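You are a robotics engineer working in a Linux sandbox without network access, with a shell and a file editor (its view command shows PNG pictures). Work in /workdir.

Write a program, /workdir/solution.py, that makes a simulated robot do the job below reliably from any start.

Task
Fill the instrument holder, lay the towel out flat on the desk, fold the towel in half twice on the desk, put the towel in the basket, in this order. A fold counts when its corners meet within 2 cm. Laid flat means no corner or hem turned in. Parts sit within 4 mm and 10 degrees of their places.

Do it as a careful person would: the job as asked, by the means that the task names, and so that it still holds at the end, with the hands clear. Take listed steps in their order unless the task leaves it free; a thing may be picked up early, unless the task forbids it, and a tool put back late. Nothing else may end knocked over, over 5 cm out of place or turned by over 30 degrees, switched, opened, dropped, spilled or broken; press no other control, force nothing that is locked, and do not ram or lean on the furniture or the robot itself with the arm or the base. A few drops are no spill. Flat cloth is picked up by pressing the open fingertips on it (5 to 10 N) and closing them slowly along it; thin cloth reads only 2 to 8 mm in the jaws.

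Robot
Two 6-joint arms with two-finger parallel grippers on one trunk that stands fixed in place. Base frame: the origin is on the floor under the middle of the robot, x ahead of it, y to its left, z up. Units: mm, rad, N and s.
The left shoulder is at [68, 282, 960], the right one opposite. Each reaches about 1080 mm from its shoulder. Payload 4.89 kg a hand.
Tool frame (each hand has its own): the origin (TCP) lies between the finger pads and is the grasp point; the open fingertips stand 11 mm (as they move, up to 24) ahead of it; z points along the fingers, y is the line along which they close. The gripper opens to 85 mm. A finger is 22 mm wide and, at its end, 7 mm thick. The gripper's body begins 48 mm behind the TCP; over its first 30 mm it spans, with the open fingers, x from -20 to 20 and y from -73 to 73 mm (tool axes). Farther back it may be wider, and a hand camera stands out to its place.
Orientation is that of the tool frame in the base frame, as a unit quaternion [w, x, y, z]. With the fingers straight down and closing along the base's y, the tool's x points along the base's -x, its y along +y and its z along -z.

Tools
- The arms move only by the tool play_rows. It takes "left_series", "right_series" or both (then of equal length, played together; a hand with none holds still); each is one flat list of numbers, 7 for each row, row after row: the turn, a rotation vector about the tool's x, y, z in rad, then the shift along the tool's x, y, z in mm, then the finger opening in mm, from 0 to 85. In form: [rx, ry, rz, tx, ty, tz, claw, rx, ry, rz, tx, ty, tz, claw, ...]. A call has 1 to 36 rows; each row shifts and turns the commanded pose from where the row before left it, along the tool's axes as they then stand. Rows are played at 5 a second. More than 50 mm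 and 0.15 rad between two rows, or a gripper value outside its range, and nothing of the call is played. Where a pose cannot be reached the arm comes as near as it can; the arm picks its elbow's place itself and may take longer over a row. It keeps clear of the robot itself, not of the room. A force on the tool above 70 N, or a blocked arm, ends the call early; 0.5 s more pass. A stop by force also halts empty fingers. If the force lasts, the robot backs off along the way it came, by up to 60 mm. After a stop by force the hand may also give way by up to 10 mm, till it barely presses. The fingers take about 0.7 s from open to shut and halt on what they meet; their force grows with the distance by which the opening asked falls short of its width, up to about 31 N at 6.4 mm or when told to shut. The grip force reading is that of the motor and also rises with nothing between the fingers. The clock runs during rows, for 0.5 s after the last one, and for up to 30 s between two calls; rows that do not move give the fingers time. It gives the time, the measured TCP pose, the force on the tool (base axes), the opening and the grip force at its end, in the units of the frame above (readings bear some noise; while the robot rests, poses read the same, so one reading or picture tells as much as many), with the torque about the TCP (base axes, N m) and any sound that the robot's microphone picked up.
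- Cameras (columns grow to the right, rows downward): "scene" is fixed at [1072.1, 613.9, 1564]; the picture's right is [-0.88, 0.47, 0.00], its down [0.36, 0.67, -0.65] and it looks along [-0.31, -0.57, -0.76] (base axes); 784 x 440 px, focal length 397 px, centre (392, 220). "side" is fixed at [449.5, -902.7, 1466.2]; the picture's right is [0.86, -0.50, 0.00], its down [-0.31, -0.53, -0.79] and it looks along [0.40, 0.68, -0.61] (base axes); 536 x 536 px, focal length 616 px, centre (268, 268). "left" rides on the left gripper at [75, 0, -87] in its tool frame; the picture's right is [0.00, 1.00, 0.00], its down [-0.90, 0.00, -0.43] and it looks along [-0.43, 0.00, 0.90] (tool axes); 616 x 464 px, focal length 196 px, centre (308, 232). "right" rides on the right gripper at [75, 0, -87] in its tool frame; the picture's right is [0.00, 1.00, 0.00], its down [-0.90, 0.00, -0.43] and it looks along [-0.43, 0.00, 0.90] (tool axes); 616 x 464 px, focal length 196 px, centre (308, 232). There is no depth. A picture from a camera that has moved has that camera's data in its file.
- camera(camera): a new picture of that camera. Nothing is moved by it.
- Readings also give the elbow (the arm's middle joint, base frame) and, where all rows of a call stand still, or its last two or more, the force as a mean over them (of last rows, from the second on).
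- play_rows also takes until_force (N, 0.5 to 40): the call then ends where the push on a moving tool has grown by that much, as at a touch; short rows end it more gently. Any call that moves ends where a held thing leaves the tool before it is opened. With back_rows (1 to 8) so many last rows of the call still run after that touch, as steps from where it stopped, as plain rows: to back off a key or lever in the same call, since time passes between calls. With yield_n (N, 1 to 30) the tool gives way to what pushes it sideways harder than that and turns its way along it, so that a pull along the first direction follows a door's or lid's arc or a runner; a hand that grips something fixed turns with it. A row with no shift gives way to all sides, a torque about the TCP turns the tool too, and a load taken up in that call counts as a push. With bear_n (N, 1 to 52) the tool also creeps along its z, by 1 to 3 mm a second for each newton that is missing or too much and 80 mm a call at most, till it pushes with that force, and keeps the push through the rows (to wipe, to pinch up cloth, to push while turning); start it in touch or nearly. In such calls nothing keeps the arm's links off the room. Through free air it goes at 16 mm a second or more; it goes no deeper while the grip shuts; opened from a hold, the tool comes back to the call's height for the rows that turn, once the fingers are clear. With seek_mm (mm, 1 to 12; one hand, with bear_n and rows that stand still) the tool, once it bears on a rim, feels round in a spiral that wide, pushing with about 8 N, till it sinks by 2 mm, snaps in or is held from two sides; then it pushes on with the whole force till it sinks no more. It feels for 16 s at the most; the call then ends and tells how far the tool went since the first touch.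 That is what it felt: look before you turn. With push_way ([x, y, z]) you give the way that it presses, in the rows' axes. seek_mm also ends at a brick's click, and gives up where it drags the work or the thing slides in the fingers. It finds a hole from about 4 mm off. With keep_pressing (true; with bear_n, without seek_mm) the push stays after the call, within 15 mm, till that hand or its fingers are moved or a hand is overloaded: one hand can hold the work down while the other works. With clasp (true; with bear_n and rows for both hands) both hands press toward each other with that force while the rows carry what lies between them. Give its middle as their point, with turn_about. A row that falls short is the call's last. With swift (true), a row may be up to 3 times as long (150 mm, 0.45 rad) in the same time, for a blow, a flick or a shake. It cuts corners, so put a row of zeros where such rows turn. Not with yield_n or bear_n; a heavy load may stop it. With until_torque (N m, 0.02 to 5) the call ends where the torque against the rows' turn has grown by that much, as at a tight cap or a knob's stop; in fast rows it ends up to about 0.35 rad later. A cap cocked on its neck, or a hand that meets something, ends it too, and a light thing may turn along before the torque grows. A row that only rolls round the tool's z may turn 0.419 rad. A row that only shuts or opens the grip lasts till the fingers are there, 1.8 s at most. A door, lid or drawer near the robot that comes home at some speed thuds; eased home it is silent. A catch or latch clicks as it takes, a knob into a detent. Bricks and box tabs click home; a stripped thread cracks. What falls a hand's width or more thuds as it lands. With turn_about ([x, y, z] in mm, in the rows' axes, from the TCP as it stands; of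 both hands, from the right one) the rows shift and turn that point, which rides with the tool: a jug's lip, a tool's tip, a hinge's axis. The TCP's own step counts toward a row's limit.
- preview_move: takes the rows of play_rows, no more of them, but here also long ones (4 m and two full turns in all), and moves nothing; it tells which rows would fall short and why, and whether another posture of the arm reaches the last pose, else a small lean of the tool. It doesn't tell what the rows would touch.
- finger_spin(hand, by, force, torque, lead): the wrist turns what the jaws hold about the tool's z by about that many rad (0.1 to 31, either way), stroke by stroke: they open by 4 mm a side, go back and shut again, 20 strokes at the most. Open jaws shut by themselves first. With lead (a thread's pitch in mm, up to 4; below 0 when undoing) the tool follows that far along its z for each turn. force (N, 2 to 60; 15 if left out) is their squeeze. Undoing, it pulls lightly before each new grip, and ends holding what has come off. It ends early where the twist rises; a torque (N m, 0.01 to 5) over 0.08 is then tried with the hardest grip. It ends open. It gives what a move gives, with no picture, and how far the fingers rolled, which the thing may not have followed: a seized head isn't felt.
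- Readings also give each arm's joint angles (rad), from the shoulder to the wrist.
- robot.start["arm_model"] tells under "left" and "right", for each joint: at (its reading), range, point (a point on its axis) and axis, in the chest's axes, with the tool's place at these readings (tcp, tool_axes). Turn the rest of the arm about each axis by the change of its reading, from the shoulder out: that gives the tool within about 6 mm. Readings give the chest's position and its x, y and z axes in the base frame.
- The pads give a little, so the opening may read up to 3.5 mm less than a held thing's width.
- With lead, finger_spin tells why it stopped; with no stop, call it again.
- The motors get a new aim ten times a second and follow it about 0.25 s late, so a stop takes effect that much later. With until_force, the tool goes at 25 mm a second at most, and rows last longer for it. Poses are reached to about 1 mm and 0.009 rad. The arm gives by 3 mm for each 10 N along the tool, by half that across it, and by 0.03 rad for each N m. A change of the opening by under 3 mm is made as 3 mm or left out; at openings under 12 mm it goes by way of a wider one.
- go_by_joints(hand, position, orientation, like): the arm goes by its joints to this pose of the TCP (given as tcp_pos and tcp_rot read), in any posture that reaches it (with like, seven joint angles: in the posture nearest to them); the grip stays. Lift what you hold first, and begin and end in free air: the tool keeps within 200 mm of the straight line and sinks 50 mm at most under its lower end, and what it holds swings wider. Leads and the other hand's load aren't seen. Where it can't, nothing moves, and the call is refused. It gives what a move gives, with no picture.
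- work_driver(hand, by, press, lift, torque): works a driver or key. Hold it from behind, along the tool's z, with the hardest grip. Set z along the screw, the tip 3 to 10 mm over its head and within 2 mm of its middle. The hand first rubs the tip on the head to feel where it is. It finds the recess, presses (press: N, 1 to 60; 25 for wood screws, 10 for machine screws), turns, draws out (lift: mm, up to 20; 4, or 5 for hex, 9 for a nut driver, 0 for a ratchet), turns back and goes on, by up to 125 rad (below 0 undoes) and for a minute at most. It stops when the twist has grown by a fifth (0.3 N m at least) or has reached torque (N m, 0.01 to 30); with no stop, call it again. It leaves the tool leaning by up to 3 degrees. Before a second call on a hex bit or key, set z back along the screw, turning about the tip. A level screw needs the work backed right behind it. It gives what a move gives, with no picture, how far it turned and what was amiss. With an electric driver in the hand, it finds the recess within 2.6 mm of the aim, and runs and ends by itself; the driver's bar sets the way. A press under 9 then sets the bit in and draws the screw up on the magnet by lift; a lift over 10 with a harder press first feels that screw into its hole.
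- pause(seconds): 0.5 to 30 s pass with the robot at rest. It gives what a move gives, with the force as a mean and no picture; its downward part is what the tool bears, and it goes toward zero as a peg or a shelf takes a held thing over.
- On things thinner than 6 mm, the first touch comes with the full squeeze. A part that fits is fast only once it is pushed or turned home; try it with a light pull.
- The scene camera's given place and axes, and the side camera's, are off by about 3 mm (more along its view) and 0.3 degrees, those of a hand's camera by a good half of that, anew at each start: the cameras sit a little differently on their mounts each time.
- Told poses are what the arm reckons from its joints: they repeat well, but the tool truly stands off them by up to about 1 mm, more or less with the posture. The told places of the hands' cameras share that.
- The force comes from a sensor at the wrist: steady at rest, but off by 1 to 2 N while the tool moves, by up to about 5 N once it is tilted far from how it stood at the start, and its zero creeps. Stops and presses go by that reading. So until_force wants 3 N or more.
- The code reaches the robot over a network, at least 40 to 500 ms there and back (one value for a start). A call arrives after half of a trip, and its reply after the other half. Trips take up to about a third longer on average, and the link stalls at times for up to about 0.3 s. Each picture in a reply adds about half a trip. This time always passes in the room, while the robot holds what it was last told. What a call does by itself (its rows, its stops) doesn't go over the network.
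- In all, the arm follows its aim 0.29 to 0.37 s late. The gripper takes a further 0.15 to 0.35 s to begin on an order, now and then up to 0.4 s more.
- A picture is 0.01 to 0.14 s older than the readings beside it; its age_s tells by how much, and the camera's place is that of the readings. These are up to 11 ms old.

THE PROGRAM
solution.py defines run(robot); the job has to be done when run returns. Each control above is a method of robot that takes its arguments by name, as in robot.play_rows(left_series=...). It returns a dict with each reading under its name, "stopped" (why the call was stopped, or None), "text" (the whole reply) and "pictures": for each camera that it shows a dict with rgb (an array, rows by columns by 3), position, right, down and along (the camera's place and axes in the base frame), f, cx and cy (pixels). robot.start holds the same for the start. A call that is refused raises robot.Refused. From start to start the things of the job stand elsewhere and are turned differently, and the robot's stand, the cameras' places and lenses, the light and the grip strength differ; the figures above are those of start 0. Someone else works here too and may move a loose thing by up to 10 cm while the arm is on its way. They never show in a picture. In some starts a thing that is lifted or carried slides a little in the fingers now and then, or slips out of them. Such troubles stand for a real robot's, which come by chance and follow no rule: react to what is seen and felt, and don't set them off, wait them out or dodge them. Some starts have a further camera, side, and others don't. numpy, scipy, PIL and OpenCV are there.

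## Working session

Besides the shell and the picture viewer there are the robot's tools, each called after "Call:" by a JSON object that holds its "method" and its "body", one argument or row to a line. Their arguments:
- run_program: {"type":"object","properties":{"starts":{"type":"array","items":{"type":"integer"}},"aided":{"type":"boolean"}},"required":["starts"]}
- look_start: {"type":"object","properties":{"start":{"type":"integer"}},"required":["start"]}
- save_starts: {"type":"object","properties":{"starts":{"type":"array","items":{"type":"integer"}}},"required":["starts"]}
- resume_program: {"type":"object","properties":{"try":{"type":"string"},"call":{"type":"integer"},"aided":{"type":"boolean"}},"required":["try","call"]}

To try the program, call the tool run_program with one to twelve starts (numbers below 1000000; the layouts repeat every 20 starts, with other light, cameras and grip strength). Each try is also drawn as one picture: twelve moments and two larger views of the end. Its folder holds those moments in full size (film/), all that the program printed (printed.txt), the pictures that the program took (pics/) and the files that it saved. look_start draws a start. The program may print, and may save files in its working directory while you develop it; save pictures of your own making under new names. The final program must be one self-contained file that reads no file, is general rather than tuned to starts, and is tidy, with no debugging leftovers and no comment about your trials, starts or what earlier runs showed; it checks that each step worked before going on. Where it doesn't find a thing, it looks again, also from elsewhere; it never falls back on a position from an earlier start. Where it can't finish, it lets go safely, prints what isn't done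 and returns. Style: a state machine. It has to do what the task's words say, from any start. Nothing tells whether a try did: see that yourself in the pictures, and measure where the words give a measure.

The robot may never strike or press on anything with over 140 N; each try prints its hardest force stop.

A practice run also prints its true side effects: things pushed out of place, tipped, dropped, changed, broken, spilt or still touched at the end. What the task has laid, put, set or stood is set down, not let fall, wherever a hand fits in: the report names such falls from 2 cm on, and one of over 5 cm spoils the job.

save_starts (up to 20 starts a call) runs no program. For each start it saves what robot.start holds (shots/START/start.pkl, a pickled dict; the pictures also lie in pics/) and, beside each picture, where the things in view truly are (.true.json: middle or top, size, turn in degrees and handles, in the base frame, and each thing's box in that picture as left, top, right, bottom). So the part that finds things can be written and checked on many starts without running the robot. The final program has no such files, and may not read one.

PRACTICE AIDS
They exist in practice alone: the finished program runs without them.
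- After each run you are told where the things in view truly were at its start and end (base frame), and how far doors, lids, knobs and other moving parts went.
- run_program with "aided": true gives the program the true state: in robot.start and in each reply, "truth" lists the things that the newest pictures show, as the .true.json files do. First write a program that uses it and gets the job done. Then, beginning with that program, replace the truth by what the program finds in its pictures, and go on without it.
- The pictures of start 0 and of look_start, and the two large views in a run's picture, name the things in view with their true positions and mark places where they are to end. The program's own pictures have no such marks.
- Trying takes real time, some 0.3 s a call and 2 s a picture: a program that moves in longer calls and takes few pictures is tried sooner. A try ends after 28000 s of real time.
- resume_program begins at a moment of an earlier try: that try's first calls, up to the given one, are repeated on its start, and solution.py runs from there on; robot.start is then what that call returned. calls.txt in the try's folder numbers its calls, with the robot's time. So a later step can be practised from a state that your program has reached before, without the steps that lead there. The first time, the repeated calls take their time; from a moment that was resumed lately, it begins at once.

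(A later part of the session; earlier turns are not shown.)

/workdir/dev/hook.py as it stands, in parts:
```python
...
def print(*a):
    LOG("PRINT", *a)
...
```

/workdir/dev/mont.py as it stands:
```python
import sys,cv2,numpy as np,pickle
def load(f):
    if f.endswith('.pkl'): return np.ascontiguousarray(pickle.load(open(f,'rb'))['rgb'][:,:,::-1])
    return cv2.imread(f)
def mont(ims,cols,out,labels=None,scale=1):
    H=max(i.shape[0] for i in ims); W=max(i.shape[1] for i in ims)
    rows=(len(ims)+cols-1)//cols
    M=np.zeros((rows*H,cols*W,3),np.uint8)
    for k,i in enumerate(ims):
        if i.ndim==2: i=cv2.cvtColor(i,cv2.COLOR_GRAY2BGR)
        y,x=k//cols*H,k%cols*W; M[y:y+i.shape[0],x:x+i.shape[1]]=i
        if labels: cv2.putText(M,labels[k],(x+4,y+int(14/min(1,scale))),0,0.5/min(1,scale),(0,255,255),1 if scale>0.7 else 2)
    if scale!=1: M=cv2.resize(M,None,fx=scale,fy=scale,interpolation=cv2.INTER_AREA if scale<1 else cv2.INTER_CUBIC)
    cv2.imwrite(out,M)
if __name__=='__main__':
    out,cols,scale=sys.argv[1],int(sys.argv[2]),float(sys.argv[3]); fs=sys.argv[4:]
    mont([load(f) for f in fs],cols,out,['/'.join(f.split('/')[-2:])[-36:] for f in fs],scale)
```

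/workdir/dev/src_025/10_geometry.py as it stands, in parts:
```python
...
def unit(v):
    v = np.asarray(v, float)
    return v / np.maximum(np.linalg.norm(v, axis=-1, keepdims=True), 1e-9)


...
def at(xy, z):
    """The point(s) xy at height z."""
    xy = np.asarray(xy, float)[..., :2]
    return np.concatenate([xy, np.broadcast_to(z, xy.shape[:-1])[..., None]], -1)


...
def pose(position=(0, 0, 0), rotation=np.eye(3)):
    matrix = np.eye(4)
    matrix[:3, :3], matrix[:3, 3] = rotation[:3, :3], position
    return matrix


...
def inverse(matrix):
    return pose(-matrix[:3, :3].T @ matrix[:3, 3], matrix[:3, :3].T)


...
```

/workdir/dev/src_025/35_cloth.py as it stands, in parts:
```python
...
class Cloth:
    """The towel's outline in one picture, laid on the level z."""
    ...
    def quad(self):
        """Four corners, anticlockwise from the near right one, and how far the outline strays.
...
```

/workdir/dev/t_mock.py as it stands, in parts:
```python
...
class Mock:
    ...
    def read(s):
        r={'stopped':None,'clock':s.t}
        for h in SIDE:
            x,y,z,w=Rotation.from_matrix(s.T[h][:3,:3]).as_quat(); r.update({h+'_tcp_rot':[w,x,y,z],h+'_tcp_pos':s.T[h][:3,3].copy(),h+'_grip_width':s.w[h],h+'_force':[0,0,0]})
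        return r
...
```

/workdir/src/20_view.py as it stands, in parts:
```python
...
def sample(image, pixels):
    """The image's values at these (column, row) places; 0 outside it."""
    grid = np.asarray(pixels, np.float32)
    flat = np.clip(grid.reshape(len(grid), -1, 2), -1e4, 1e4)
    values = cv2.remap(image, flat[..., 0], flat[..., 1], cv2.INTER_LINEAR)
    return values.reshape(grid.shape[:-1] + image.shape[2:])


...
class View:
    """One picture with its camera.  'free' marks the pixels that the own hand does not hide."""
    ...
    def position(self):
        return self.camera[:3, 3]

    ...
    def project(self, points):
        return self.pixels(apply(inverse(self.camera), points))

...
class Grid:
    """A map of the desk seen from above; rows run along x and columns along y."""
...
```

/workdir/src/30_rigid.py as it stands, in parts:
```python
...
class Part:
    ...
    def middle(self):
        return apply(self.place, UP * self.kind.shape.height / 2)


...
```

Call:
{"method": "run_program", "body": {
  "starts": [200,201,202,203,204,205,206,207,208,209,210,216],
  "aided": false
}}

```text
start 200: the program ran to its end; ended at 1134 s after 448 calls; force stops 0; side effects: none; picture: runs/026_start200/film.png
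truly, at the start (base frame, mm): instrument holder middle [930.0, 225.0, 751.0], turned 172.0 degrees; tone block middle [628.0, 213.0, 758.0], turned -99.0 degrees; cowbell middle [707.0, 308.0, 755.0], turned -95.0 degrees; pitch pipe middle [725.0, 194.0, 752.0], turned 58.0 degrees; hand bell middle [730.0, 91.0, 786.0], turned 91.0 degrees; tube shaker middle [863.0, 63.0, 775.0], turned 53.0 degrees; tube shaker middle [701.0, -33.0, 775.0], turned -143.0 degrees; towel middle [820.0, -117.0, 762.0], its own corners [[878.0, -130.0, 743.0], [927.0, -27.0, 747.0], [822.0, -31.0, 746.0], [679.0, -220.0, 743.0]], 23% lying open; basket top [790.0, -470.0, 744.0], turned -90.0 degrees; basket middle [790.0, -470.0, 760.0], turned -90.0 degrees
truly, at the end (base frame, mm): instrument holder middle [929.0, 225.0, 751.0], turned 172.0 degrees; tone block middle [960.0, 158.0, 764.0], turned 172.0 degrees; cowbell middle [992.0, 275.0, 761.0], turned 172.0 degrees; pitch pipe middle [880.0, 291.0, 758.0], turned 66.0 degrees; hand bell middle [953.0, 218.0, 792.0], turned 97.0 degrees; tube shaker middle [854.0, 168.0, 781.0], turned 59.0 degrees; tube shaker middle [862.0, 230.0, 781.0], turned -60.0 degrees; towel middle [786.0, -473.0, 757.0], its own corners [[674.0, -410.0, 747.0], [682.0, -405.0, 768.0], [680.0, -401.0, 762.0], [679.0, -404.0, 753.0]], 26% lying open; desk top [940.0, -100.0, 740.0], turned -90.0 degrees; basket top [790.0, -470.0, 744.0], turned -90.0 degrees; basket middle [790.0, -470.0, 760.0], turned -90.0 degrees
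pick part: the pitch pipe is not where it was
check fold: the corners do not meet
Done: the holder is filled and the folded towel lies in the basket.

start 201: the program ran to its end; ended at 718 s after 323 calls; force stops 0; side effects: none; picture: runs/026_start201/film.png
truly, at the start (base frame, mm): instrument holder middle [903.0, 259.0, 751.0], turned -82.0 degrees; tone block middle [661.0, 373.0, 758.0], turned -89.0 degrees; cowbell middle [740.0, 400.0, 755.0], turned 86.0 degrees; pitch pipe middle [710.0, 159.0, 752.0], turned -119.0 degrees; hand bell middle [786.0, -9.0, 786.0], turned 29.0 degrees; tube shaker middle [749.0, 314.0, 775.0], turned 97.0 degrees; tube shaker middle [624.0, 52.0, 775.0], turned -138.0 degrees; towel middle [778.0, -102.0, 763.0], its own corners [[838.0, -114.0, 743.0], [882.0, -15.0, 754.0], [761.0, -5.0, 762.0], [629.0, -219.0, 751.0]], 23% lying open; desk top [940.0, -100.0, 740.0], turned -90.0 degrees; basket top [790.0, -470.0, 744.0], turned -90.0 degrees; basket middle [790.0, -470.0, 760.0], turned -90.0 degrees
truly, at the end (base frame, mm): instrument holder middle [903.0, 260.0, 751.0], turned -82.0 degrees; tone block middle [960.0, 309.0, 764.0], turned 97.0 degrees; cowbell middle [838.0, 305.0, 761.0], turned -82.0 degrees; pitch pipe middle [853.0, 196.0, 758.0], turned -143.0 degrees; hand bell middle [902.0, 284.0, 792.0], turned 37.0 degrees; tube shaker middle [977.0, 204.0, 781.0], turned 91.0 degrees; tube shaker middle [917.0, 194.0, 781.0], turned -131.0 degrees; towel middle [782.0, -471.0, 756.0], its own corners [[678.0, -391.0, 752.0], [680.0, -395.0, 763.0], [681.0, -401.0, 768.0], [675.0, -395.0, 747.0]], 26% lying open; desk top [940.0, -100.0, 740.0], turned -90.0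 degrees; basket top [790.0, -470.0, 744.0], turned -90.0 degrees; basket middle [790.0, -470.0, 760.0], turned -90.0 degrees
pick part: the pitch pipe is not where it was
Done: the holder is filled and the folded towel lies in the basket.

start 202: the program ran to its end; ended at 550 s after 258 calls; force stops 0; side effects: none; picture: runs/026_start202/film.png
truly, at the start (base frame, mm): instrument holder middle [890.0, 189.0, 751.0], turned -85.0 degrees; tone block middle [707.0, 405.0, 758.0], turned 105.0 degrees; cowbell middle [736.0, 293.0, 755.0], turned -86.0 degrees; pitch pipe middle [707.0, 209.0, 752.0], turned -89.0 degrees; hand bell middle [672.0, 116.0, 786.0], turned -66.0 degrees; tube shaker middle [643.0, -18.0, 775.0], turned 133.0 degrees; tube shaker middle [640.0, 188.0, 775.0], turned -72.0 degrees; towel middle [822.0, -140.0, 763.0], its own corners [[884.0, -141.0, 743.0], [906.0, -32.0, 747.0], [804.0, -53.0, 747.0], [694.0, -279.0, 747.0]], 24% lying open; desk top [940.0, -100.0, 740.0], turned -90.0 degrees; basket top [790.0, -470.0, 744.0], turned -90.0 degrees
truly, at the end (base frame, mm): instrument holder middle [890.0, 189.0, 751.0], turned -85.0 degrees; tone block middle [948.0, 233.0, 764.0], turned 95.0 degrees; cowbell middle [826.0, 238.0, 761.0], turned -85.0 degrees; pitch pipe middle [836.0, 128.0, 758.0], turned -98.0 degrees; hand bell middle [890.0, 216.0, 792.0], turned -61.0 degrees; tube shaker middle [899.0, 124.0, 781.0], turned 154.0 degrees; tube shaker middle [961.0, 130.0, 781.0], turned -67.0 degrees; towel middle [786.0, -468.0, 758.0], its own corners [[677.0, -400.0, 747.0], [682.0, -400.0, 772.0], [681.0, -396.0, 761.0], [679.0, -395.0, 752.0]], 26% lying open; desk top [940.0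, -100.0, 740.0], turned -90.0 degrees; basket top [790.0, -470.0, 744.0], turned -90.0 degrees; basket middle [790.0, -470.0, 760.0], turned -90.0 degrees
Done: the holder is filled and the folded towel lies in the basket.

start 203: the program ran to its end; ended at 770 s after 315 calls; force stops 0; side effects: none; picture: runs/026_start203/film.png
truly, at the start (base frame, mm): instrument holder middle [925.0, 287.0, 751.0], turned -86.0 degrees; tone block middle [659.0, 267.0, 758.0], turned -108.0 degrees; cowbell middle [753.0, 386.0, 755.0], turned 134.0 degrees; pitch pipe middle [862.0, 100.0, 752.0], turned 142.0 degrees; hand bell middle [643.0, -83.0, 786.0], turned 28.0 degrees; tube shaker middle [661.0, 166.0, 775.0], turned 170.0 degrees; tube shaker middle [649.0, 77.0, 775.0], turned -165.0 degrees; towel middle [803.0, -158.0, 762.0], its own corners [[861.0, -176.0, 743.0], [916.0, -77.0, 749.0], [807.0, -72.0, 748.0], [652.0, -269.0, 755.0]], 23% lying open; desk top [940.0, -100.0, 740.0], turned -90.0 degrees; basket top [790.0, -470.0, 744.0], turned -90.0 degrees; basket middle [790.0, -470.0, 760.0], turned -90.0 degrees
truly, at the end (base frame, mm): instrument holder middle [925.0, 287.0, 751.0], turned -86.0 degrees; tone block middle [984.0, 331.0, 764.0], turned -87.0 degrees; cowbell middle [862.0, 338.0, 761.0], turned -86.0 degrees; pitch pipe middle [869.0, 227.0, 758.0], turned 144.0 degrees; hand bell middle [925.0, 312.0, 792.0], turned 62.0 degrees; tube shaker middle [995.0, 225.0, 781.0], turned 174.0 degrees; tube shaker middle [933.0, 221.0, 781.0], turned -161.0 degrees; towel middle [788.0, -472.0, 757.0], its own corners [[684.0, -396.0, 760.0], [683.0, -396.0, 754.0], [685.0, -401.0, 747.0], [686.0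, -400.0, 766.0]], 26% lying open; desk top [940.0, -100.0, 740.0], turned -90.0 degrees; basket top [790.0, -470.0, 744.0], turned -90.0 degrees; basket middle [790.0, -470.0, 760.0], turned -90.0 degrees
Done: the holder is filled and the folded towel lies in the basket.

start 204: the program ran to its end; ended at 696 s after 296 calls; force stops 0; side effects: none; picture: runs/026_start204/film.png
truly, at the start (base frame, mm): instrument holder middle [907.0, 286.0, 751.0], turned -176.0 degrees; tone block middle [641.0, 316.0, 758.0], turned 58.0 degrees; cowbell middle [686.0, 427.0, 755.0], turned -21.0 degrees; pitch pipe middle [668.0, 10.0, 752.0], turned -129.0 degrees; hand bell middle [743.0, 310.0, 786.0], turned 60.0 degrees; tube shaker middle [665.0, 190.0, 775.0], turned -69.0 degrees; tube shaker middle [808.0, 81.0, 775.0], turned 58.0 degrees; towel middle [830.0, -46.0, 763.0], its own corners [[890.0, -51.0, 743.0], [927.0, 52.0, 748.0], [817.0, 44.0, 748.0], [684.0, -167.0, 747.0]], 23% lying open; desk top [940.0, -50.0, 740.0], turned -90.0 degrees; basket top [790.0, -420.0, 744.0], turned -90.0 degrees
truly, at the end (base frame, mm): instrument holder middle [907.0, 286.0, 751.0], turned -176.0 degrees; tone block middle [951.0, 226.0, 764.0], turned 4.0 degrees; cowbell middle [956.0, 350.0, 761.0], turned -176.0 degrees; pitch pipe middle [846.0, 340.0, 758.0], turned -95.0 degrees; hand bell middle [933.0, 284.0, 792.0], turned 64.0 degrees; tube shaker middle [841.0, 277.0, 781.0], turned -110.0 degrees; tube shaker middle [846.0, 215.0, 781.0], turned 62.0 degrees; towel middle [786.0, -421.0, 758.0], its own corners [[676.0, -353.0, 747.0], [686.0, -349.0, 771.0], [685.0, -345.0, 761.0], [680.0, -349.0, 753.0]],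 26% lying open; desk top [940.0, -50.0, 740.0], turned -90.0 degrees; basket top [790.0, -420.0, 744.0], turned -90.0 degrees; basket middle [790.0, -420.0, 760.0], turned -90.0 degrees
pick part: the cowbell is not where it was
Done: the holder is filled and the folded towel lies in the basket.

start 205: the program ran to its end; ended at 728 s after 312 calls; force stops 0; side effects: none; picture: runs/026_start205/film.png
truly, at the start (base frame, mm): instrument holder middle [911.0, 122.0, 751.0], turned -168.0 degrees; tone block middle [703.0, 413.0, 758.0], turned -99.0 degrees; cowbell middle [912.0, 375.0, 755.0], turned -4.0 degrees; pitch pipe middle [709.0, 20.0, 752.0], turned 80.0 degrees; hand bell middle [973.0, 298.0, 786.0], turned 164.0 degrees; tube shaker middle [662.0, 182.0, 775.0], turned 10.0 degrees; tube shaker middle [728.0, 156.0, 775.0], turned 31.0 degrees; towel middle [796.0, -204.0, 763.0], its own corners [[859.0, -195.0, 743.0], [865.0, -86.0, 748.0], [770.0, -117.0, 748.0], [682.0, -358.0, 748.0]], 24% lying open; desk top [940.0, -100.0, 740.0], turned -90.0 degrees; basket top [790.0, -470.0, 744.0], turned -90.0 degrees; basket middle [790.0, -470.0, 760.0], turned -90.0 degrees
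truly, at the end (base frame, mm): instrument holder middle [911.0, 122.0, 751.0], turned -168.0 degrees; tone block middle [963.0, 69.0, 764.0], turned -168.0 degrees; cowbell middle [952.0, 193.0, 761.0], turned -168.0 degrees; pitch pipe middle [843.0, 168.0, 758.0], turned 93.0 degrees; hand bell middle [937.0, 124.0, 792.0], turned 161.0 degrees; tube shaker middle [847.0, 104.0, 781.0], turned -23.0 degrees; tube shaker middle [860.0, 44.0, 781.0], turned 27.0 degrees; towel middle [788.0, -473.0, 756.0], its own corners [[685.0, -403.0, 779.0], [676.0, -408.0, 755.0], [684.0, -401.0, 764.0], [686.0, -398.0, 774.0]], 27% lying open; desk top [940.0, -100.0, 740.0], turned -90.0 degrees; basket top [790.0, -470.0, 744.0], turned -90.0 degrees; basket middle [790.0, -470.0, 760.0], turned -90.0 degrees
pick part: the tone block is not where it was
Done: the holder is filled and the folded towel lies in the basket.

start 206: the program ran to its end; ended at 735 s after 288 calls; force stops 0; side effects: none; picture: runs/026_start206/film.png
truly, at the start (base frame, mm): instrument holder middle [908.0, 352.0, 751.0], turned 17.0 degrees; tone block middle [703.0, 457.0, 758.0], turned -16.0 degrees; cowbell middle [732.0, 333.0, 755.0], turned -97.0 degrees; pitch pipe middle [852.0, 105.0, 752.0], turned 155.0 degrees; hand bell middle [734.0, 156.0, 786.0], turned 105.0 degrees; tube shaker middle [647.0, 198.0, 775.0], turned 69.0 degrees; tube shaker middle [664.0, 104.0, 775.0], turned 94.0 degrees; towel middle [769.0, -125.0, 764.0], its own corners [[826.0, -143.0, 743.0], [880.0, -45.0, 749.0], [773.0, -32.0, 746.0], [612.0, -228.0, 757.0]], 24% lying open; desk top [940.0, -50.0, 740.0], turned -90.0 degrees; basket top [790.0, -420.0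, 744.0], turned -90.0 degrees; basket middle [790.0, -420.0, 760.0], turned -90.0 degrees
truly, at the end (base frame, mm): instrument holder middle [908.0, 352.0, 751.0], turned 17.0 degrees; tone block middle [851.0, 400.0, 764.0], turned 17.0 degrees; cowbell middle [873.0, 279.0, 761.0], turned 17.0 degrees; pitch pipe middle [979.0, 314.0, 758.0], turned -82.0 degrees; hand bell middle [883.0, 349.0, 792.0], turned 122.0 degrees; tube shaker middle [951.0, 435.0, 781.0], turned 86.0 degrees; tube shaker middle [970.0, 376.0, 781.0], turned 67.0 degrees; towel middle [784.0, -425.0, 757.0], its own corners [[681.0, -360.0, 766.0], [681.0, -352.0, 747.0], [683.0, -349.0, 752.0], [682.0, -348.0, 758.0]], 26% lying open; desk top [940.0, -50.0, 740.0], turned -90.0 degrees; basket top [790.0, -420.0, 744.0], turned -90.0 degrees; basket middle [790.0, -420.0, 760.0], turned -90.0 degrees
Done: the holder is filled and the folded towel lies in the basket.

start 207: the program ran to its end; ended at 1274 s after 511 calls; force stops 0; side effects: none; picture: runs/026_start207/film.png
truly, at the start (base frame, mm): instrument holder middle [917.0, 153.0, 751.0], turned 101.0 degrees; tone block middle [822.0, 384.0, 758.0], turned -103.0 degrees; cowbell middle [723.0, 271.0, 755.0], turned -91.0 degrees; pitch pipe middle [732.0, 470.0, 752.0], turned 60.0 degrees; hand bell middle [647.0, 170.0, 786.0], turned 178.0 degrees; tube shaker middle [683.0, -23.0, 775.0], turned -113.0 degrees; tube shaker middle [782.0, -12.0, 775.0], turned -102.0 degrees; towel middle [818.0, -189.0, 763.0], its own corners [[870.0, -220.0, 743.0], [944.0, -137.0, 746.0], [847.0, -103.0, 746.0], [655.0, -240.0, 782.0]], 23% lying open; desk top [940.0, -100.0, 740.0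], turned -90.0 degrees; basket top [790.0, -470.0, 744.0], turned -90.0 degrees; basket middle [790.0, -470.0, 760.0], turned -90.0 degrees
truly, at the end (base frame, mm): instrument holder middle [917.0, 153.0, 751.0], turned 101.0 degrees; tone block middle [862.0, 104.0, 764.0], turned 100.0 degrees; cowbell middle [985.0, 112.0, 761.0], turned 101.0 degrees; pitch pipe middle [964.0, 219.0, 758.0], turned 145.0 degrees; hand bell middle [917.0, 128.0, 792.0], turned -171.0 degrees; tube shaker middle [900.0, 217.0, 781.0], turned -88.0 degrees; tube shaker middle [838.0, 206.0, 781.0], turned -91.0 degrees; towel middle [789.0, -474.0, 758.0], its own corners [[683.0, -410.0, 765.0], [678.0, -405.0, 748.0], [681.0, -402.0, 753.0], [685.0, -398.0, 757.0]], 26% lying open; desk top [940.0, -100.0, 740.0], turned -90.0 degrees; basket top [790.0, -470.0, 744.0], turned -90.0 degrees; basket middle [790.0, -470.0, 760.0], turned -90.0 degrees
take tail: the left hand cannot get at the towel
check flat: the towel does not lie flat
check basket: the towel does not lie folded in the basket
Done: the holder is filled and the folded towel lies in the basket.

start 208: the program ran to its end; ended at 1049 s after 439 calls; force stops 0; side effects: none; picture: runs/026_start208/film.png
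truly, at the start (base frame, mm): instrument holder middle [918.0, 191.0, 751.0], turned 110.0 degrees; tone block middle [644.0, 302.0, 758.0], turned 86.0 degrees; cowbell middle [817.0, 432.0, 755.0], turned -76.0 degrees; pitch pipe middle [711.0, 159.0, 752.0], turned 148.0 degrees; hand bell middle [695.0, -45.0, 786.0], turned -36.0 degrees; tube shaker middle [726.0, 286.0, 775.0], turned 65.0 degrees; tube shaker middle [721.0, 61.0, 775.0], turned -135.0 degrees; towel middle [833.0, -146.0, 764.0], its own corners [[897.0, -139.0, 743.0], [902.0, -29.0, 748.0], [796.0, -63.0, 743.0], [720.0, -301.0, 748.0]], 24% lying open; desk top [940.0, -100.0, 740.0], turned -90.0 degrees; basket top [790.0, -470.0, 744.0], turned -90.0 degrees; basket middle [790.0, -470.0, 760.0], turned -90.0 degrees
truly, at the end (base frame, mm): instrument holder middle [918.0, 191.0, 751.0], turned 110.0 degrees; tone block middle [874.0, 132.0, 764.0], turned 110.0 degrees; cowbell middle [991.0, 161.0, 761.0], turned 110.0 degrees; pitch pipe middle [953.0, 264.0, 758.0], turned -177.0 degrees; hand bell middle [923.0, 167.0, 792.0], turned -16.0 degrees; tube shaker middle [833.0, 231.0, 781.0], turned 55.0 degrees; tube shaker middle [891.0, 252.0, 781.0], turned -116.0 degrees; towel middle [787.0, -471.0, 756.0], its own corners [[683.0, -403.0, 767.0], [675.0, -402.0, 747.0], [683.0, -395.0, 749.0], [684.0, -394.0, 759.0]], 26% lying open; desk top [940.0, -100.0, 740.0], turned -90.0 degrees; basket top [790.0, -470.0, 744.0], turned -90.0 degrees; basket middle [790.0, -470.0, 760.0], turned -90.0 degrees
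check flat: the towel does not lie flat
check flat: the towel does not lie flat
check flat: the towel does not lie flat
Done: the holder is filled and the folded towel lies in the basket.

start 209: the program ran to its end; ended at 794 s after 327 calls; force stops 0; side effects: none; picture: runs/026_start209/film.png
truly, at the start (base frame, mm): instrument holder middle [893.0, 347.0, 751.0], turned -87.0 degrees; tone block middle [674.0, 417.0, 758.0], turned -163.0 degrees; cowbell middle [738.0, 328.0, 755.0], turned -95.0 degrees; pitch pipe middle [656.0, 127.0, 752.0], turned -58.0 degrees; hand bell middle [763.0, 134.0, 786.0], turned -127.0 degrees; tube shaker middle [681.0, -30.0, 775.0], turned -99.0 degrees; tube shaker middle [934.0, 51.0, 775.0], turned 54.0 degrees; towel middle [867.0, -138.0, 764.0], its own corners [[922.0, -160.0, 743.0], [985.0, -66.0, 754.0], [875.0, -47.0, 747.0], [715.0, -222.0, 779.0]], 23% lying open; desk top [940.0, -100.0, 740.0], turned -90.0 degrees; basket top [790.0, -470.0, 744.0], turned -90.0 degrees; basket middle [790.0, -470.0, 760.0], turned -90.0 degrees
truly, at the end (base frame, mm): instrument holder middle [893.0, 347.0, 751.0], turned -87.0 degrees; tone block middle [953.0, 389.0, 764.0], turned -87.0 degrees; cowbell middle [831.0, 398.0, 761.0], turned -87.0 degrees; pitch pipe middle [838.0, 288.0, 758.0], turned -41.0 degrees; hand bell middle [895.0, 372.0, 792.0], turned -109.0 degrees; tube shaker middle [901.0, 282.0, 781.0], turned -66.0 degrees; tube shaker middle [962.0, 285.0, 781.0], turned 72.0 degrees; towel middle [787.0, -469.0, 759.0], its own corners [[682.0, -393.0, 752.0], [684.0, -392.0, 759.0], [684.0, -403.0, 766.0], [679.0, -395.0, 747.0]], 25% lying open; desk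 top [940.0, -100.0, 740.0], turned -90.0 degrees; basket top [790.0, -470.0, 744.0], turned -90.0 degrees; basket middle [790.0, -470.0, 760.0], turned -90.0 degrees
Done: the holder is filled and the folded towel lies in the basket.

start 210: the program ran to its end; ended at 780 s after 330 calls; force stops 0; side effects: none; picture: runs/026_start210/film.png
truly, at the start (base frame, mm): instrument holder middle [919.0, 296.0, 751.0], turned 0.0 degrees; tone block middle [654.0, 326.0, 758.0], turned -88.0 degrees; cowbell middle [746.0, 462.0, 755.0], turned -171.0 degrees; pitch pipe middle [747.0, 148.0, 752.0], turned -108.0 degrees; hand bell middle [874.0, 78.0, 786.0], turned 58.0 degrees; tube shaker middle [671.0, 184.0, 775.0], turned 18.0 degrees; tube shaker middle [644.0, 83.0, 775.0], turned -31.0 degrees; towel middle [855.0, -108.0, 764.0], its own corners [[917.0, -99.0, 743.0], [919.0, 10.0, 746.0], [822.0, -23.0, 745.0], [752.0, -265.0, 747.0]], 24% lying open; desk top [940.0, -50.0, 740.0], turned -90.0 degrees; basket top [790.0, -420.0, 744.0], turned -90.0 degrees; basket middle [790.0, -420.0, 760.0], turned -90.0 degrees
truly, at the end (base frame, mm): instrument holder middle [919.0, 296.0, 751.0], turned 0.0 degrees; tone block middle [879.0, 359.0, 764.0], turned 180.0 degrees; cowbell middle [864.0, 239.0, 761.0], turned -1.0 degrees; pitch pipe middle [974.0, 238.0, 758.0], turned -95.0 degrees; hand bell middle [893.0, 299.0, 792.0], turned 73.0 degrees; tube shaker middle [985.0, 361.0, 781.0], turned 152.0 degrees; tube shaker middle [986.0, 300.0, 781.0], turned 29.0 degrees; towel middle [785.0, -420.0, 758.0], its own corners [[681.0, -353.0, 766.0], [681.0, -343.0, 748.0], [683.0, -340.0, 754.0], [683.0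, -342.0, 759.0]], 25% lying open; desk top [940.0, -50.0, 740.0], turned -90.0 degrees; basket top [790.0, -420.0, 744.0], turned -90.0 degrees; basket middle [790.0, -420.0, 760.0], turned -90.0 degrees
place part: a move ended early: stopped in row 8 (left hand): the held thing left the tool; the commanded pose is now the measured one
check flat: the towel does not lie flat
Done: the holder is filled and the folded towel lies in the basket.

start 216: the program ran to its end; ended at 843 s after 346 calls; force stops 0; side effects: none; picture: runs/026_start216/film.png
truly, at the start (base frame, mm): instrument holder middle [915.0, 157.0, 751.0], turned -71.0 degrees; tone block middle [702.0, 301.0, 758.0], turned 101.0 degrees; cowbell middle [646.0, 163.0, 755.0], turned 109.0 degrees; pitch pipe middle [693.0, -8.0, 752.0], turned -96.0 degrees; hand bell middle [740.0, 113.0, 786.0], turned -73.0 degrees; tube shaker middle [721.0, 188.0, 775.0], turned 117.0 degrees; tube shaker middle [641.0, 69.0, 775.0], turned -55.0 degrees; towel middle [822.0, -154.0, 763.0], its own corners [[882.0, -155.0, 743.0], [904.0, -48.0, 747.0], [806.0, -62.0, 747.0], [685.0, -286.0, 772.0]], 24% lying open; desk top [940.0, -100.0, 740.0], turned -90.0 degrees; basket top [790.0, -470.0, 744.0], turned -90.0 degrees; basket middle [790.0, -470.0, 760.0], turned -90.0 degrees
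truly, at the end (base frame, mm): instrument holder middle [915.0, 157.0, 751.0], turned -71.0 degrees; tone block middle [961.0, 215.0, 764.0], turned -72.0 degrees; cowbell middle [842.0, 190.0, 761.0], turned -72.0 degrees; pitch pipe middle [877.0, 86.0, 758.0], turned -76.0 degrees; hand bell middle [910.0, 181.0, 792.0], turned -70.0 degrees; tube shaker middle [998.0, 115.0, 781.0], turned 126.0 degrees; tube shaker middle [940.0, 96.0, 781.0], turned -55.0 degrees; towel middle [786.0, -470.0, 757.0], its own corners [[683.0, -395.0, 752.0], [685.0, -393.0, 762.0], [686.0, -397.0, 767.0], [681.0, -399.0, 747.0]], 26% lying open; desk top [940.0, -100.0, 740.0], turned -90.0 degrees; basket top [790.0, -470.0, 744.0], turned -90.0 degrees; basket middle [790.0, -470.0, 760.0], turned -90.0 degrees
pick part: the tube shaker is not where it was
Done: the holder is filled and the folded towel lies in the basket.
```

```bash
cd /workdir; ls runs/026_start205 runs/026_start205/pics | head -30; ls runs/026_start205/pics | wc -l; head -c 900 runs/026_start205/pics/*050*.json; tail -30 runs/026_start205/calls.txt | cut -c1-160
```

```text
runs/026_start205:
calls.txt
film
film.png
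pics
printed.txt
solution.py

runs/026_start205/pics:
000_left.json
000_left.png
000_right.json
000_right.png
000_scene.json
000_scene.png
000_side.json
000_side.png
002_left.json
002_left.png
005_left.json
005_left.png
007_left.json
007_left.png
015_left.json
015_left.png
018_left.json
018_left.png
020_left.json
020_left.png
023_left.json
164
{"position": [778.7, 353.4, 843.9], "right": [-0.9962, 0.0872, -0.0048], "down": [0.0611, 0.7353, 0.675], "along": [0.0625, 0.6721, -0.7378], "f": 196.1, "cx": 308.0, "cy": 232.0, "age_s": 0.05}283 661.2 s play_rows
284 663.2 s play_rows
285 664.7 s play_rows
286 666.5 s play_rows
287 667.9 s play_rows
288 671.2 s play_rows
289 671.4 s camera
290 674.7 s play_rows
291 676.8 s play_rows
292 678.8 s play_rows
293 682.9 s play_rows
294 687.1 s play_rows
295 687.3 s camera
296 690.0 s play_rows
297 696.4 s play_rows
298 698.2 s play_rows
299 700.2 s play_rows
300 703.0 s play_rows
301 703.2 s camera
302 709.4 s play_rows
303 709.5 s camera
304 712.2 s play_rows
305 712.4 s camera
306 715.4 s play_rows
307 715.6 s camera
308 718.8 s play_rows
309 719.0 s camera
310 724.5 s play_rows
311 724.8 s camera
312 728.0 s play_rows
```

View /workdir/runs/026_start205/film.png

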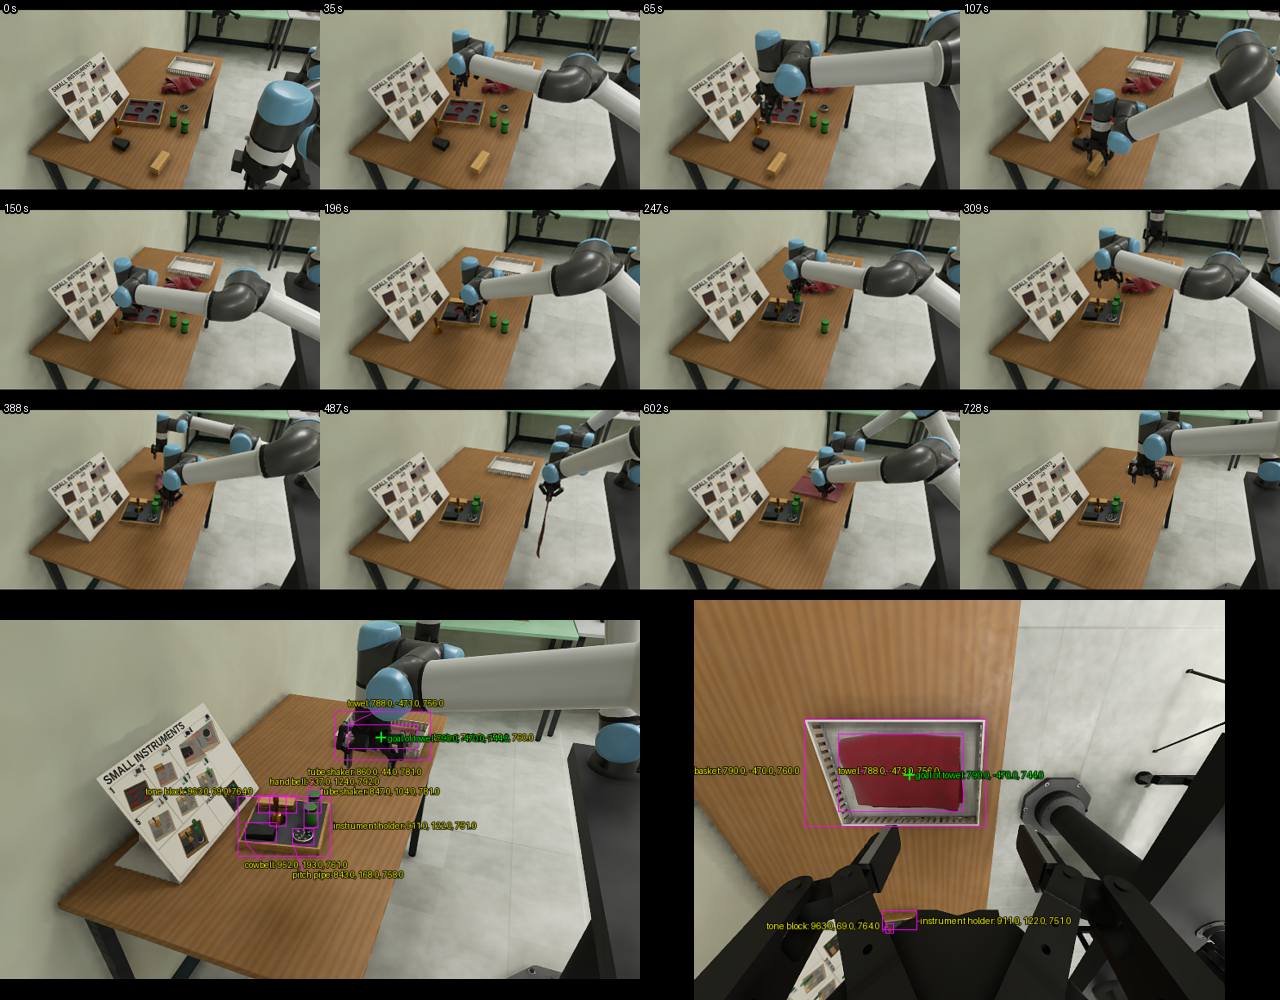

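```bash
cd /workdir; cat > dev/stages.py <<'E'
"""stages.py dirs: flat / fold 1 / fold 2 / basket from the right camera of unaided tries"""
exec(open('/workdir/dev/lib.py').read())
from PIL import Image
def U(f):
    p=json.load(open(f[:-3]+'json')); p['rgb']=np.array(Image.open(f).convert('RGB')); v=View(p)
    cam=pose((75,0,-87),np.array([[0,1,0],unit([-.9,0,-.43]),unit([-.43,0,.9])]).T)
    v=View(p,np.eye(4),v.told@inverse(cam),85); v.bgr=np.ascontiguousarray(p['rgb'][:,:,::-1]); v.n=os.path.basename(f)[:3]; return v
def top(v,b,step,z):
    g=Grid(b[:2],b[2:],step); im=np.ascontiguousarray(sample(v.bgr,v.project(at(g.xy,z)))[::-1,::-1]); return np.uint8(255*(im/255)**0.75)
if __name__=='__main__':
  ims=[];lab=[]
  for d in sys.argv[1:]:
    vs=[]
    for f in sorted(glob.glob(d+'/pics/*_right.png'))[1:]:
        v=U(f)
        try: c=Cloth(v,745)
        except Setback: continue
        v.c=c; v.a=c.area/450/298
        if v.position[2]>1050 and c.sure.mean()>.9: vs.append(v)
    flat=[i for i,v in enumerate(vs) if v.a>.93 and v.c.quad()[0][:,0].min()>586][-1]
    one=next(i for i in range(flat,len(vs)) if vs[i].a<.65); two=next(i for i in range(one,len(vs)) if vs[i].a<.36)
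    out=[]
    for i,z,r in ((flat,744,250),(one,747,180),(two,753,140),(-1,757,170)):
        v=vs[i]; c=Cloth(v,z); m=c.middle; w=r if i==one else r*.72
        im=top(v,(m[0]-r,m[1]-w,m[0]+r,m[1]+w),r/125,z); ims.append(cv2.resize(im,(200,250))); lab.append(d[-3:]+' '+v.n)
        out.append('%dx%d'%tuple(np.sort(cv2.minAreaRect(np.float32(c.outline))[1])))
    q=Cloth(vs[flat],744).quad(); print(d[-3:],*out,'missing',q[1].round(),'stray %.0f'%q[2],'min x %.0f'%q[0][:,0].min())
  mont(ims,8,'/workdir/v/a.png',lab)
E
python3 dev/stages.py runs/026_start*
```

```text
200 301x466 233x305 152x239 157x240 missing [ 1. 11.  2.  2.] stray 10 min x 595
201 301x460 228x301 150x235 148x232 missing [ 1. 13.  6.  2.] stray 9 min x 596
202 300x464 231x304 151x237 156x239 missing [ 2. 13.  3.  3.] stray 10 min x 595
203 298x467 232x303 150x237 154x236 missing [1. 4. 0. 2.] stray 31 min x 606
204 296x461 229x301 148x235 154x235 missing [0. 6. 2. 4.] stray 27 min x 603
205 297x462 227x303 149x234 153x237 missing [ 1. 12.  4.  2.] stray 8 min x 595
206 299x467 231x303 154x234 154x234 missing [ 1. 13.  3.  1.] stray 9 min x 591
207 298x461 229x304 154x233 152x236 missing [ 1. 12.  4.  2.] stray 9 min x 591
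208 301x466 233x305 156x235 153x238 missing [ 1. 13.  5.  2.] stray 10 min x 592
209 301x461 229x303 152x232 152x230 missing [ 1. 13.  2.  1.] stray 9 min x 592
210 300x487 230x303 151x235 155x235 missing [1. 9. 2. 2.] stray 16 min x 606
216 299x464 229x308 151x235 155x236 missing [ 2. 13.  2.  2.] stray 9 min x 598
```

View /workdir/v/a.png

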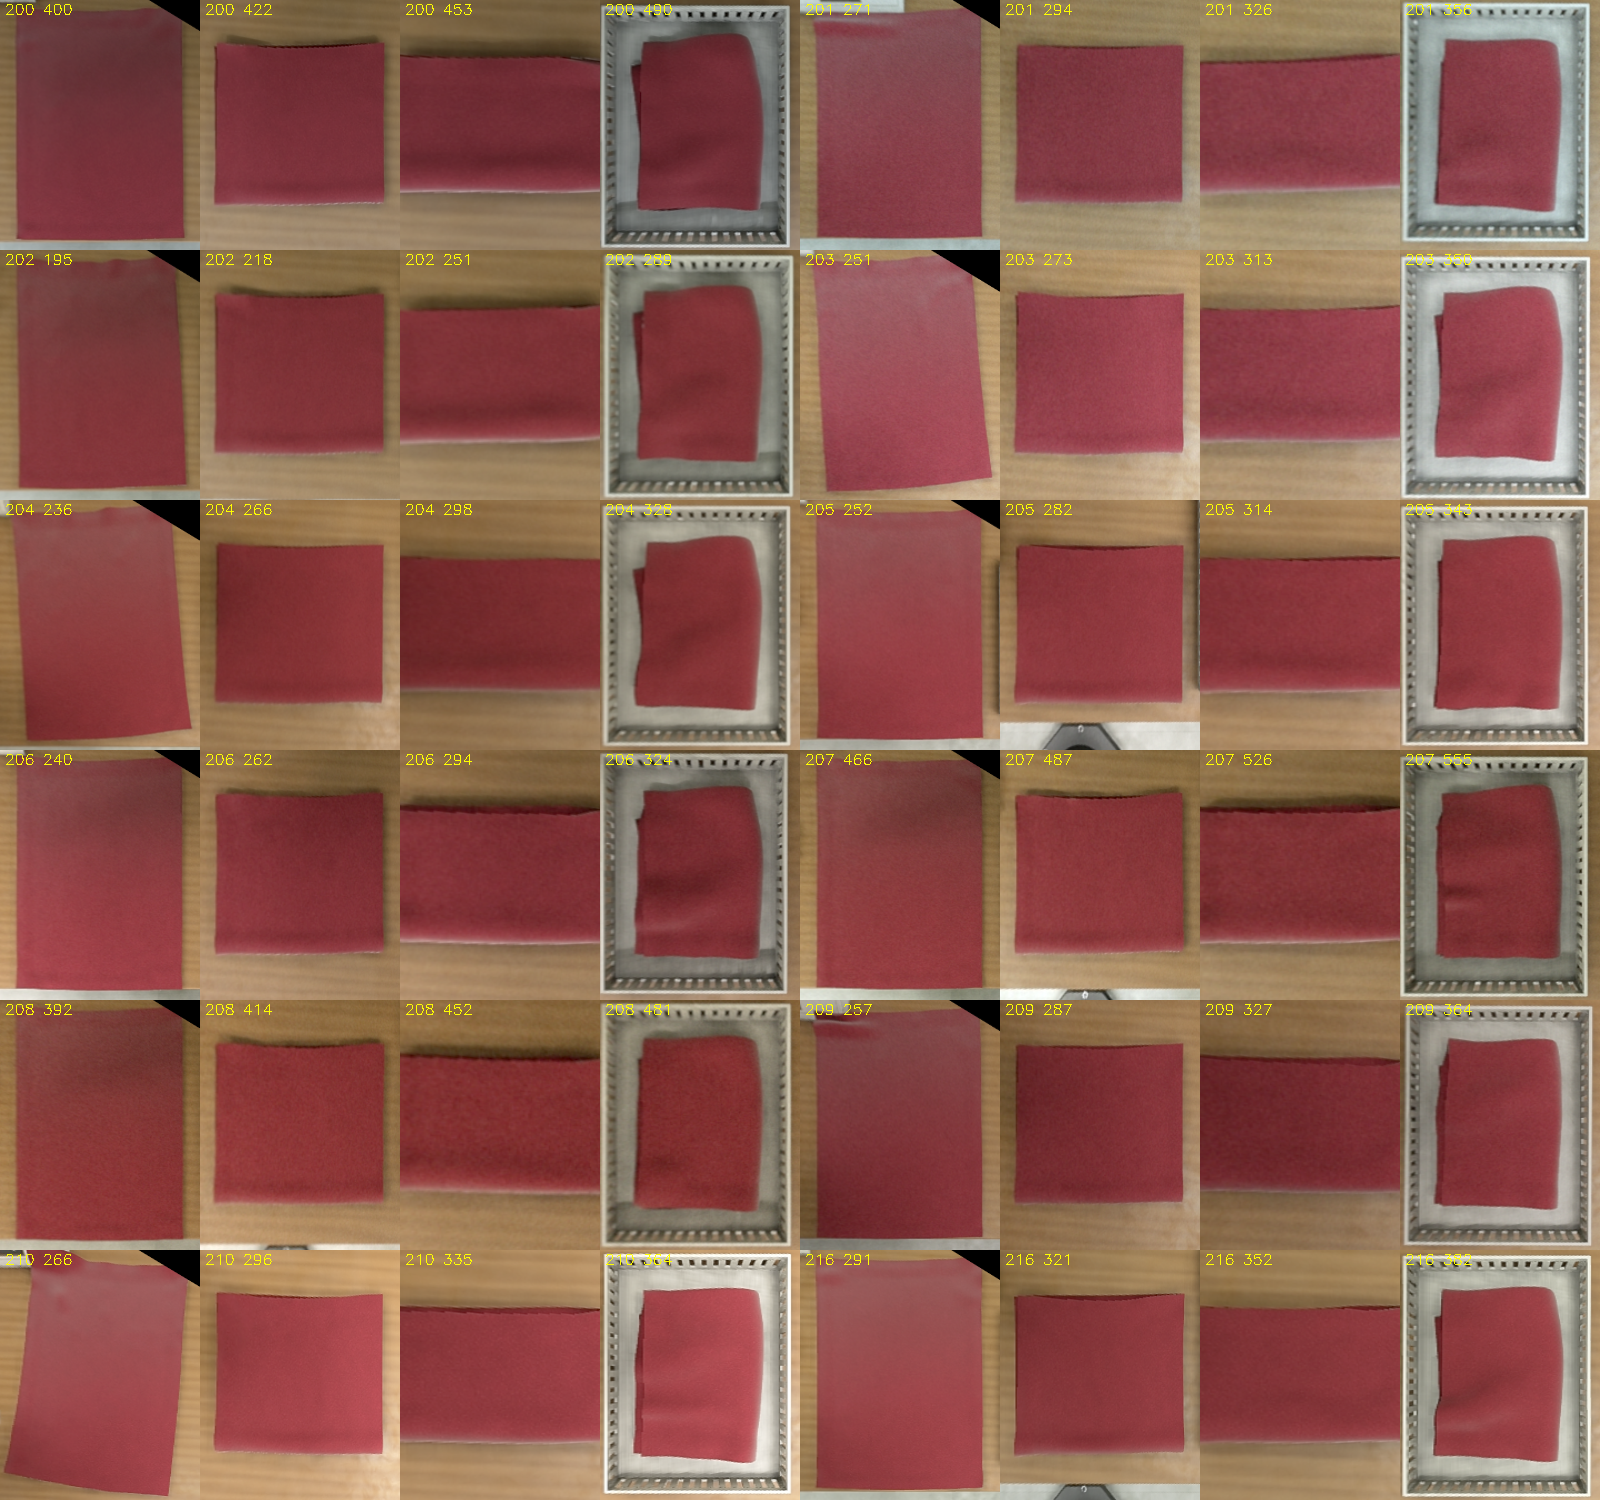

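```bash
cd /workdir; sed -i 's/if v.a>.93 and v.c.quad/if v.a>.93 and v.position[0]>700 and v.c.quad/; s/w=r if i==one else r\*.72/w=r*.8/; s/(one,747,180),(two,753,140)/(one,747,210),(two,753,170)/' dev/stages.py; python3 dev/stages.py runs/026_start*; cp v/a.png v/b.png; cat > dev/seq.py <<'E'
"""seq.py dir first last: right/left pictures between these calls"""
__name__='x'; exec(open('/workdir/dev/stages.py').read())
d=sys.argv[1]; ims=[];lab=[]
for f in sorted(glob.glob(d+'/pics/*t.png')):
    if int(sys.argv[2])<=int(os.path.basename(f)[:3])<=int(sys.argv[3]):
        v=U(f)
        try: c=Cloth(v,750)
        except Setback: continue
        a=c.area/450/298; c=Cloth(v,744 if a>.65 else 747 if a>.36 else 753 if c.middle[1]>-300 else 757)
        print(v.n,f[-9:-4],'%.2f'%a,'%.0fx%.0f'%tuple(np.sort(cv2.minAreaRect(np.float32(c.outline))[1])),end=' | ')
        r=260 if a>.65 else 190; m=c.middle; ims.append(cv2.resize(top(v,(m[0]-r,m[1]-r,m[0]+r,m[1]+r),r/130,750),(260,260))); lab.append(d[-3:]+' '+v.n)
mont(ims,6,'/workdir/v/a.png',lab)
E
python3 dev/seq.py runs/026_start200 170 330; cp v/a.png v/c.png; echo; python3 dev/seq.py runs/026_start207 270 390
```

```text
200 301x469 233x305 152x239 157x240 missing [1. 4. 2. 1.] stray 8 min x 594
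201 300x461 228x301 150x235 148x232 missing [0. 1. 6. 1.] stray 11 min x 599
202 300x469 231x304 151x237 156x239 missing [1. 3. 4. 1.] stray 12 min x 595
203 297x463 232x303 150x237 154x236 missing [1. 2. 1. 3.] stray 9 min x 604
204 296x463 229x301 148x235 154x235 missing [0. 3. 2. 3.] stray 9 min x 601
205 297x464 227x303 149x234 153x237 missing [1. 2. 5. 1.] stray 11 min x 597
206 298x469 231x303 154x234 154x234 missing [1. 1. 4. 2.] stray 9 min x 592
207 299x466 229x304 154x233 152x236 missing [1. 2. 4. 2.] stray 9 min x 591
208 300x471 233x305 156x235 153x238 missing [1. 2. 5. 2.] stray 12 min x 590
209 301x466 229x303 152x232 152x230 missing [1. 2. 4. 1.] stray 11 min x 592
210 297x470 230x303 151x235 155x235 missing [2. 1. 1. 6.] stray 11 min x 604
216 299x465 229x308 151x235 155x236 missing [1. 2. 3. 1.] stray 8 min x 596
174 _left 0.46 171x465 | 190 right 0.50 277x581 | 204 right 0.92 299x464 | 206 right 0.91 300x463 | 214 right 0.98 300x466 | 221 right 0.98 301x466 | 234 right 0.94 303x446 | 242 right 0.99 302x470 | 250 right 0.99 301x467 | 252 right 0.99 302x468 | 259 right 1.00 304x465 | 267 right 0.99 303x465 | 272 _left 0.31 239x257 | 273 right 0.33 254x258 | 275 _left 0.14 120x224 | 276 right 0.14 117x241 | 282 right 0.51 234x305 | 292 right 0.51 234x312 | 294 right 0.51 234x307 | 296 right 0.51 234x306 | 299 right 0.51 234x305 | 310 _left 0.25 165x276 | 327 right 0.55 194x498 | 
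270 _left 0.32 250x257 | 271 right 0.31 241x256 | 273 _left 0.15 125x228 | 274 right 0.13 110x240 | 280 right 0.50 231x303 | 282 right 0.50 236x304 | 289 right 0.50 228x309 | 297 right 0.49 228x305 | 304 right 0.49 229x304 | 309 _left 0.15 173x180 | 310 right 0.15 175x176 | 313 _left 0.07 99x158 | 314 right 0.08 105x153 | 319 right 0.26 152x232 | 321 right 0.26 156x233 | 328 right 0.26 152x232 | 336 right 0.25 151x229 | 342 right 0.41 222x530 | 349 right 0.27 152x246 | 359 right 0.26 150x246 | 361 right 0.26 152x244 | 363 right 0.23 132x247 | 367 right 0.26 151x246 | 378 _left 0.06 89x129 | 383 _left 0.23 171x254 | 
```

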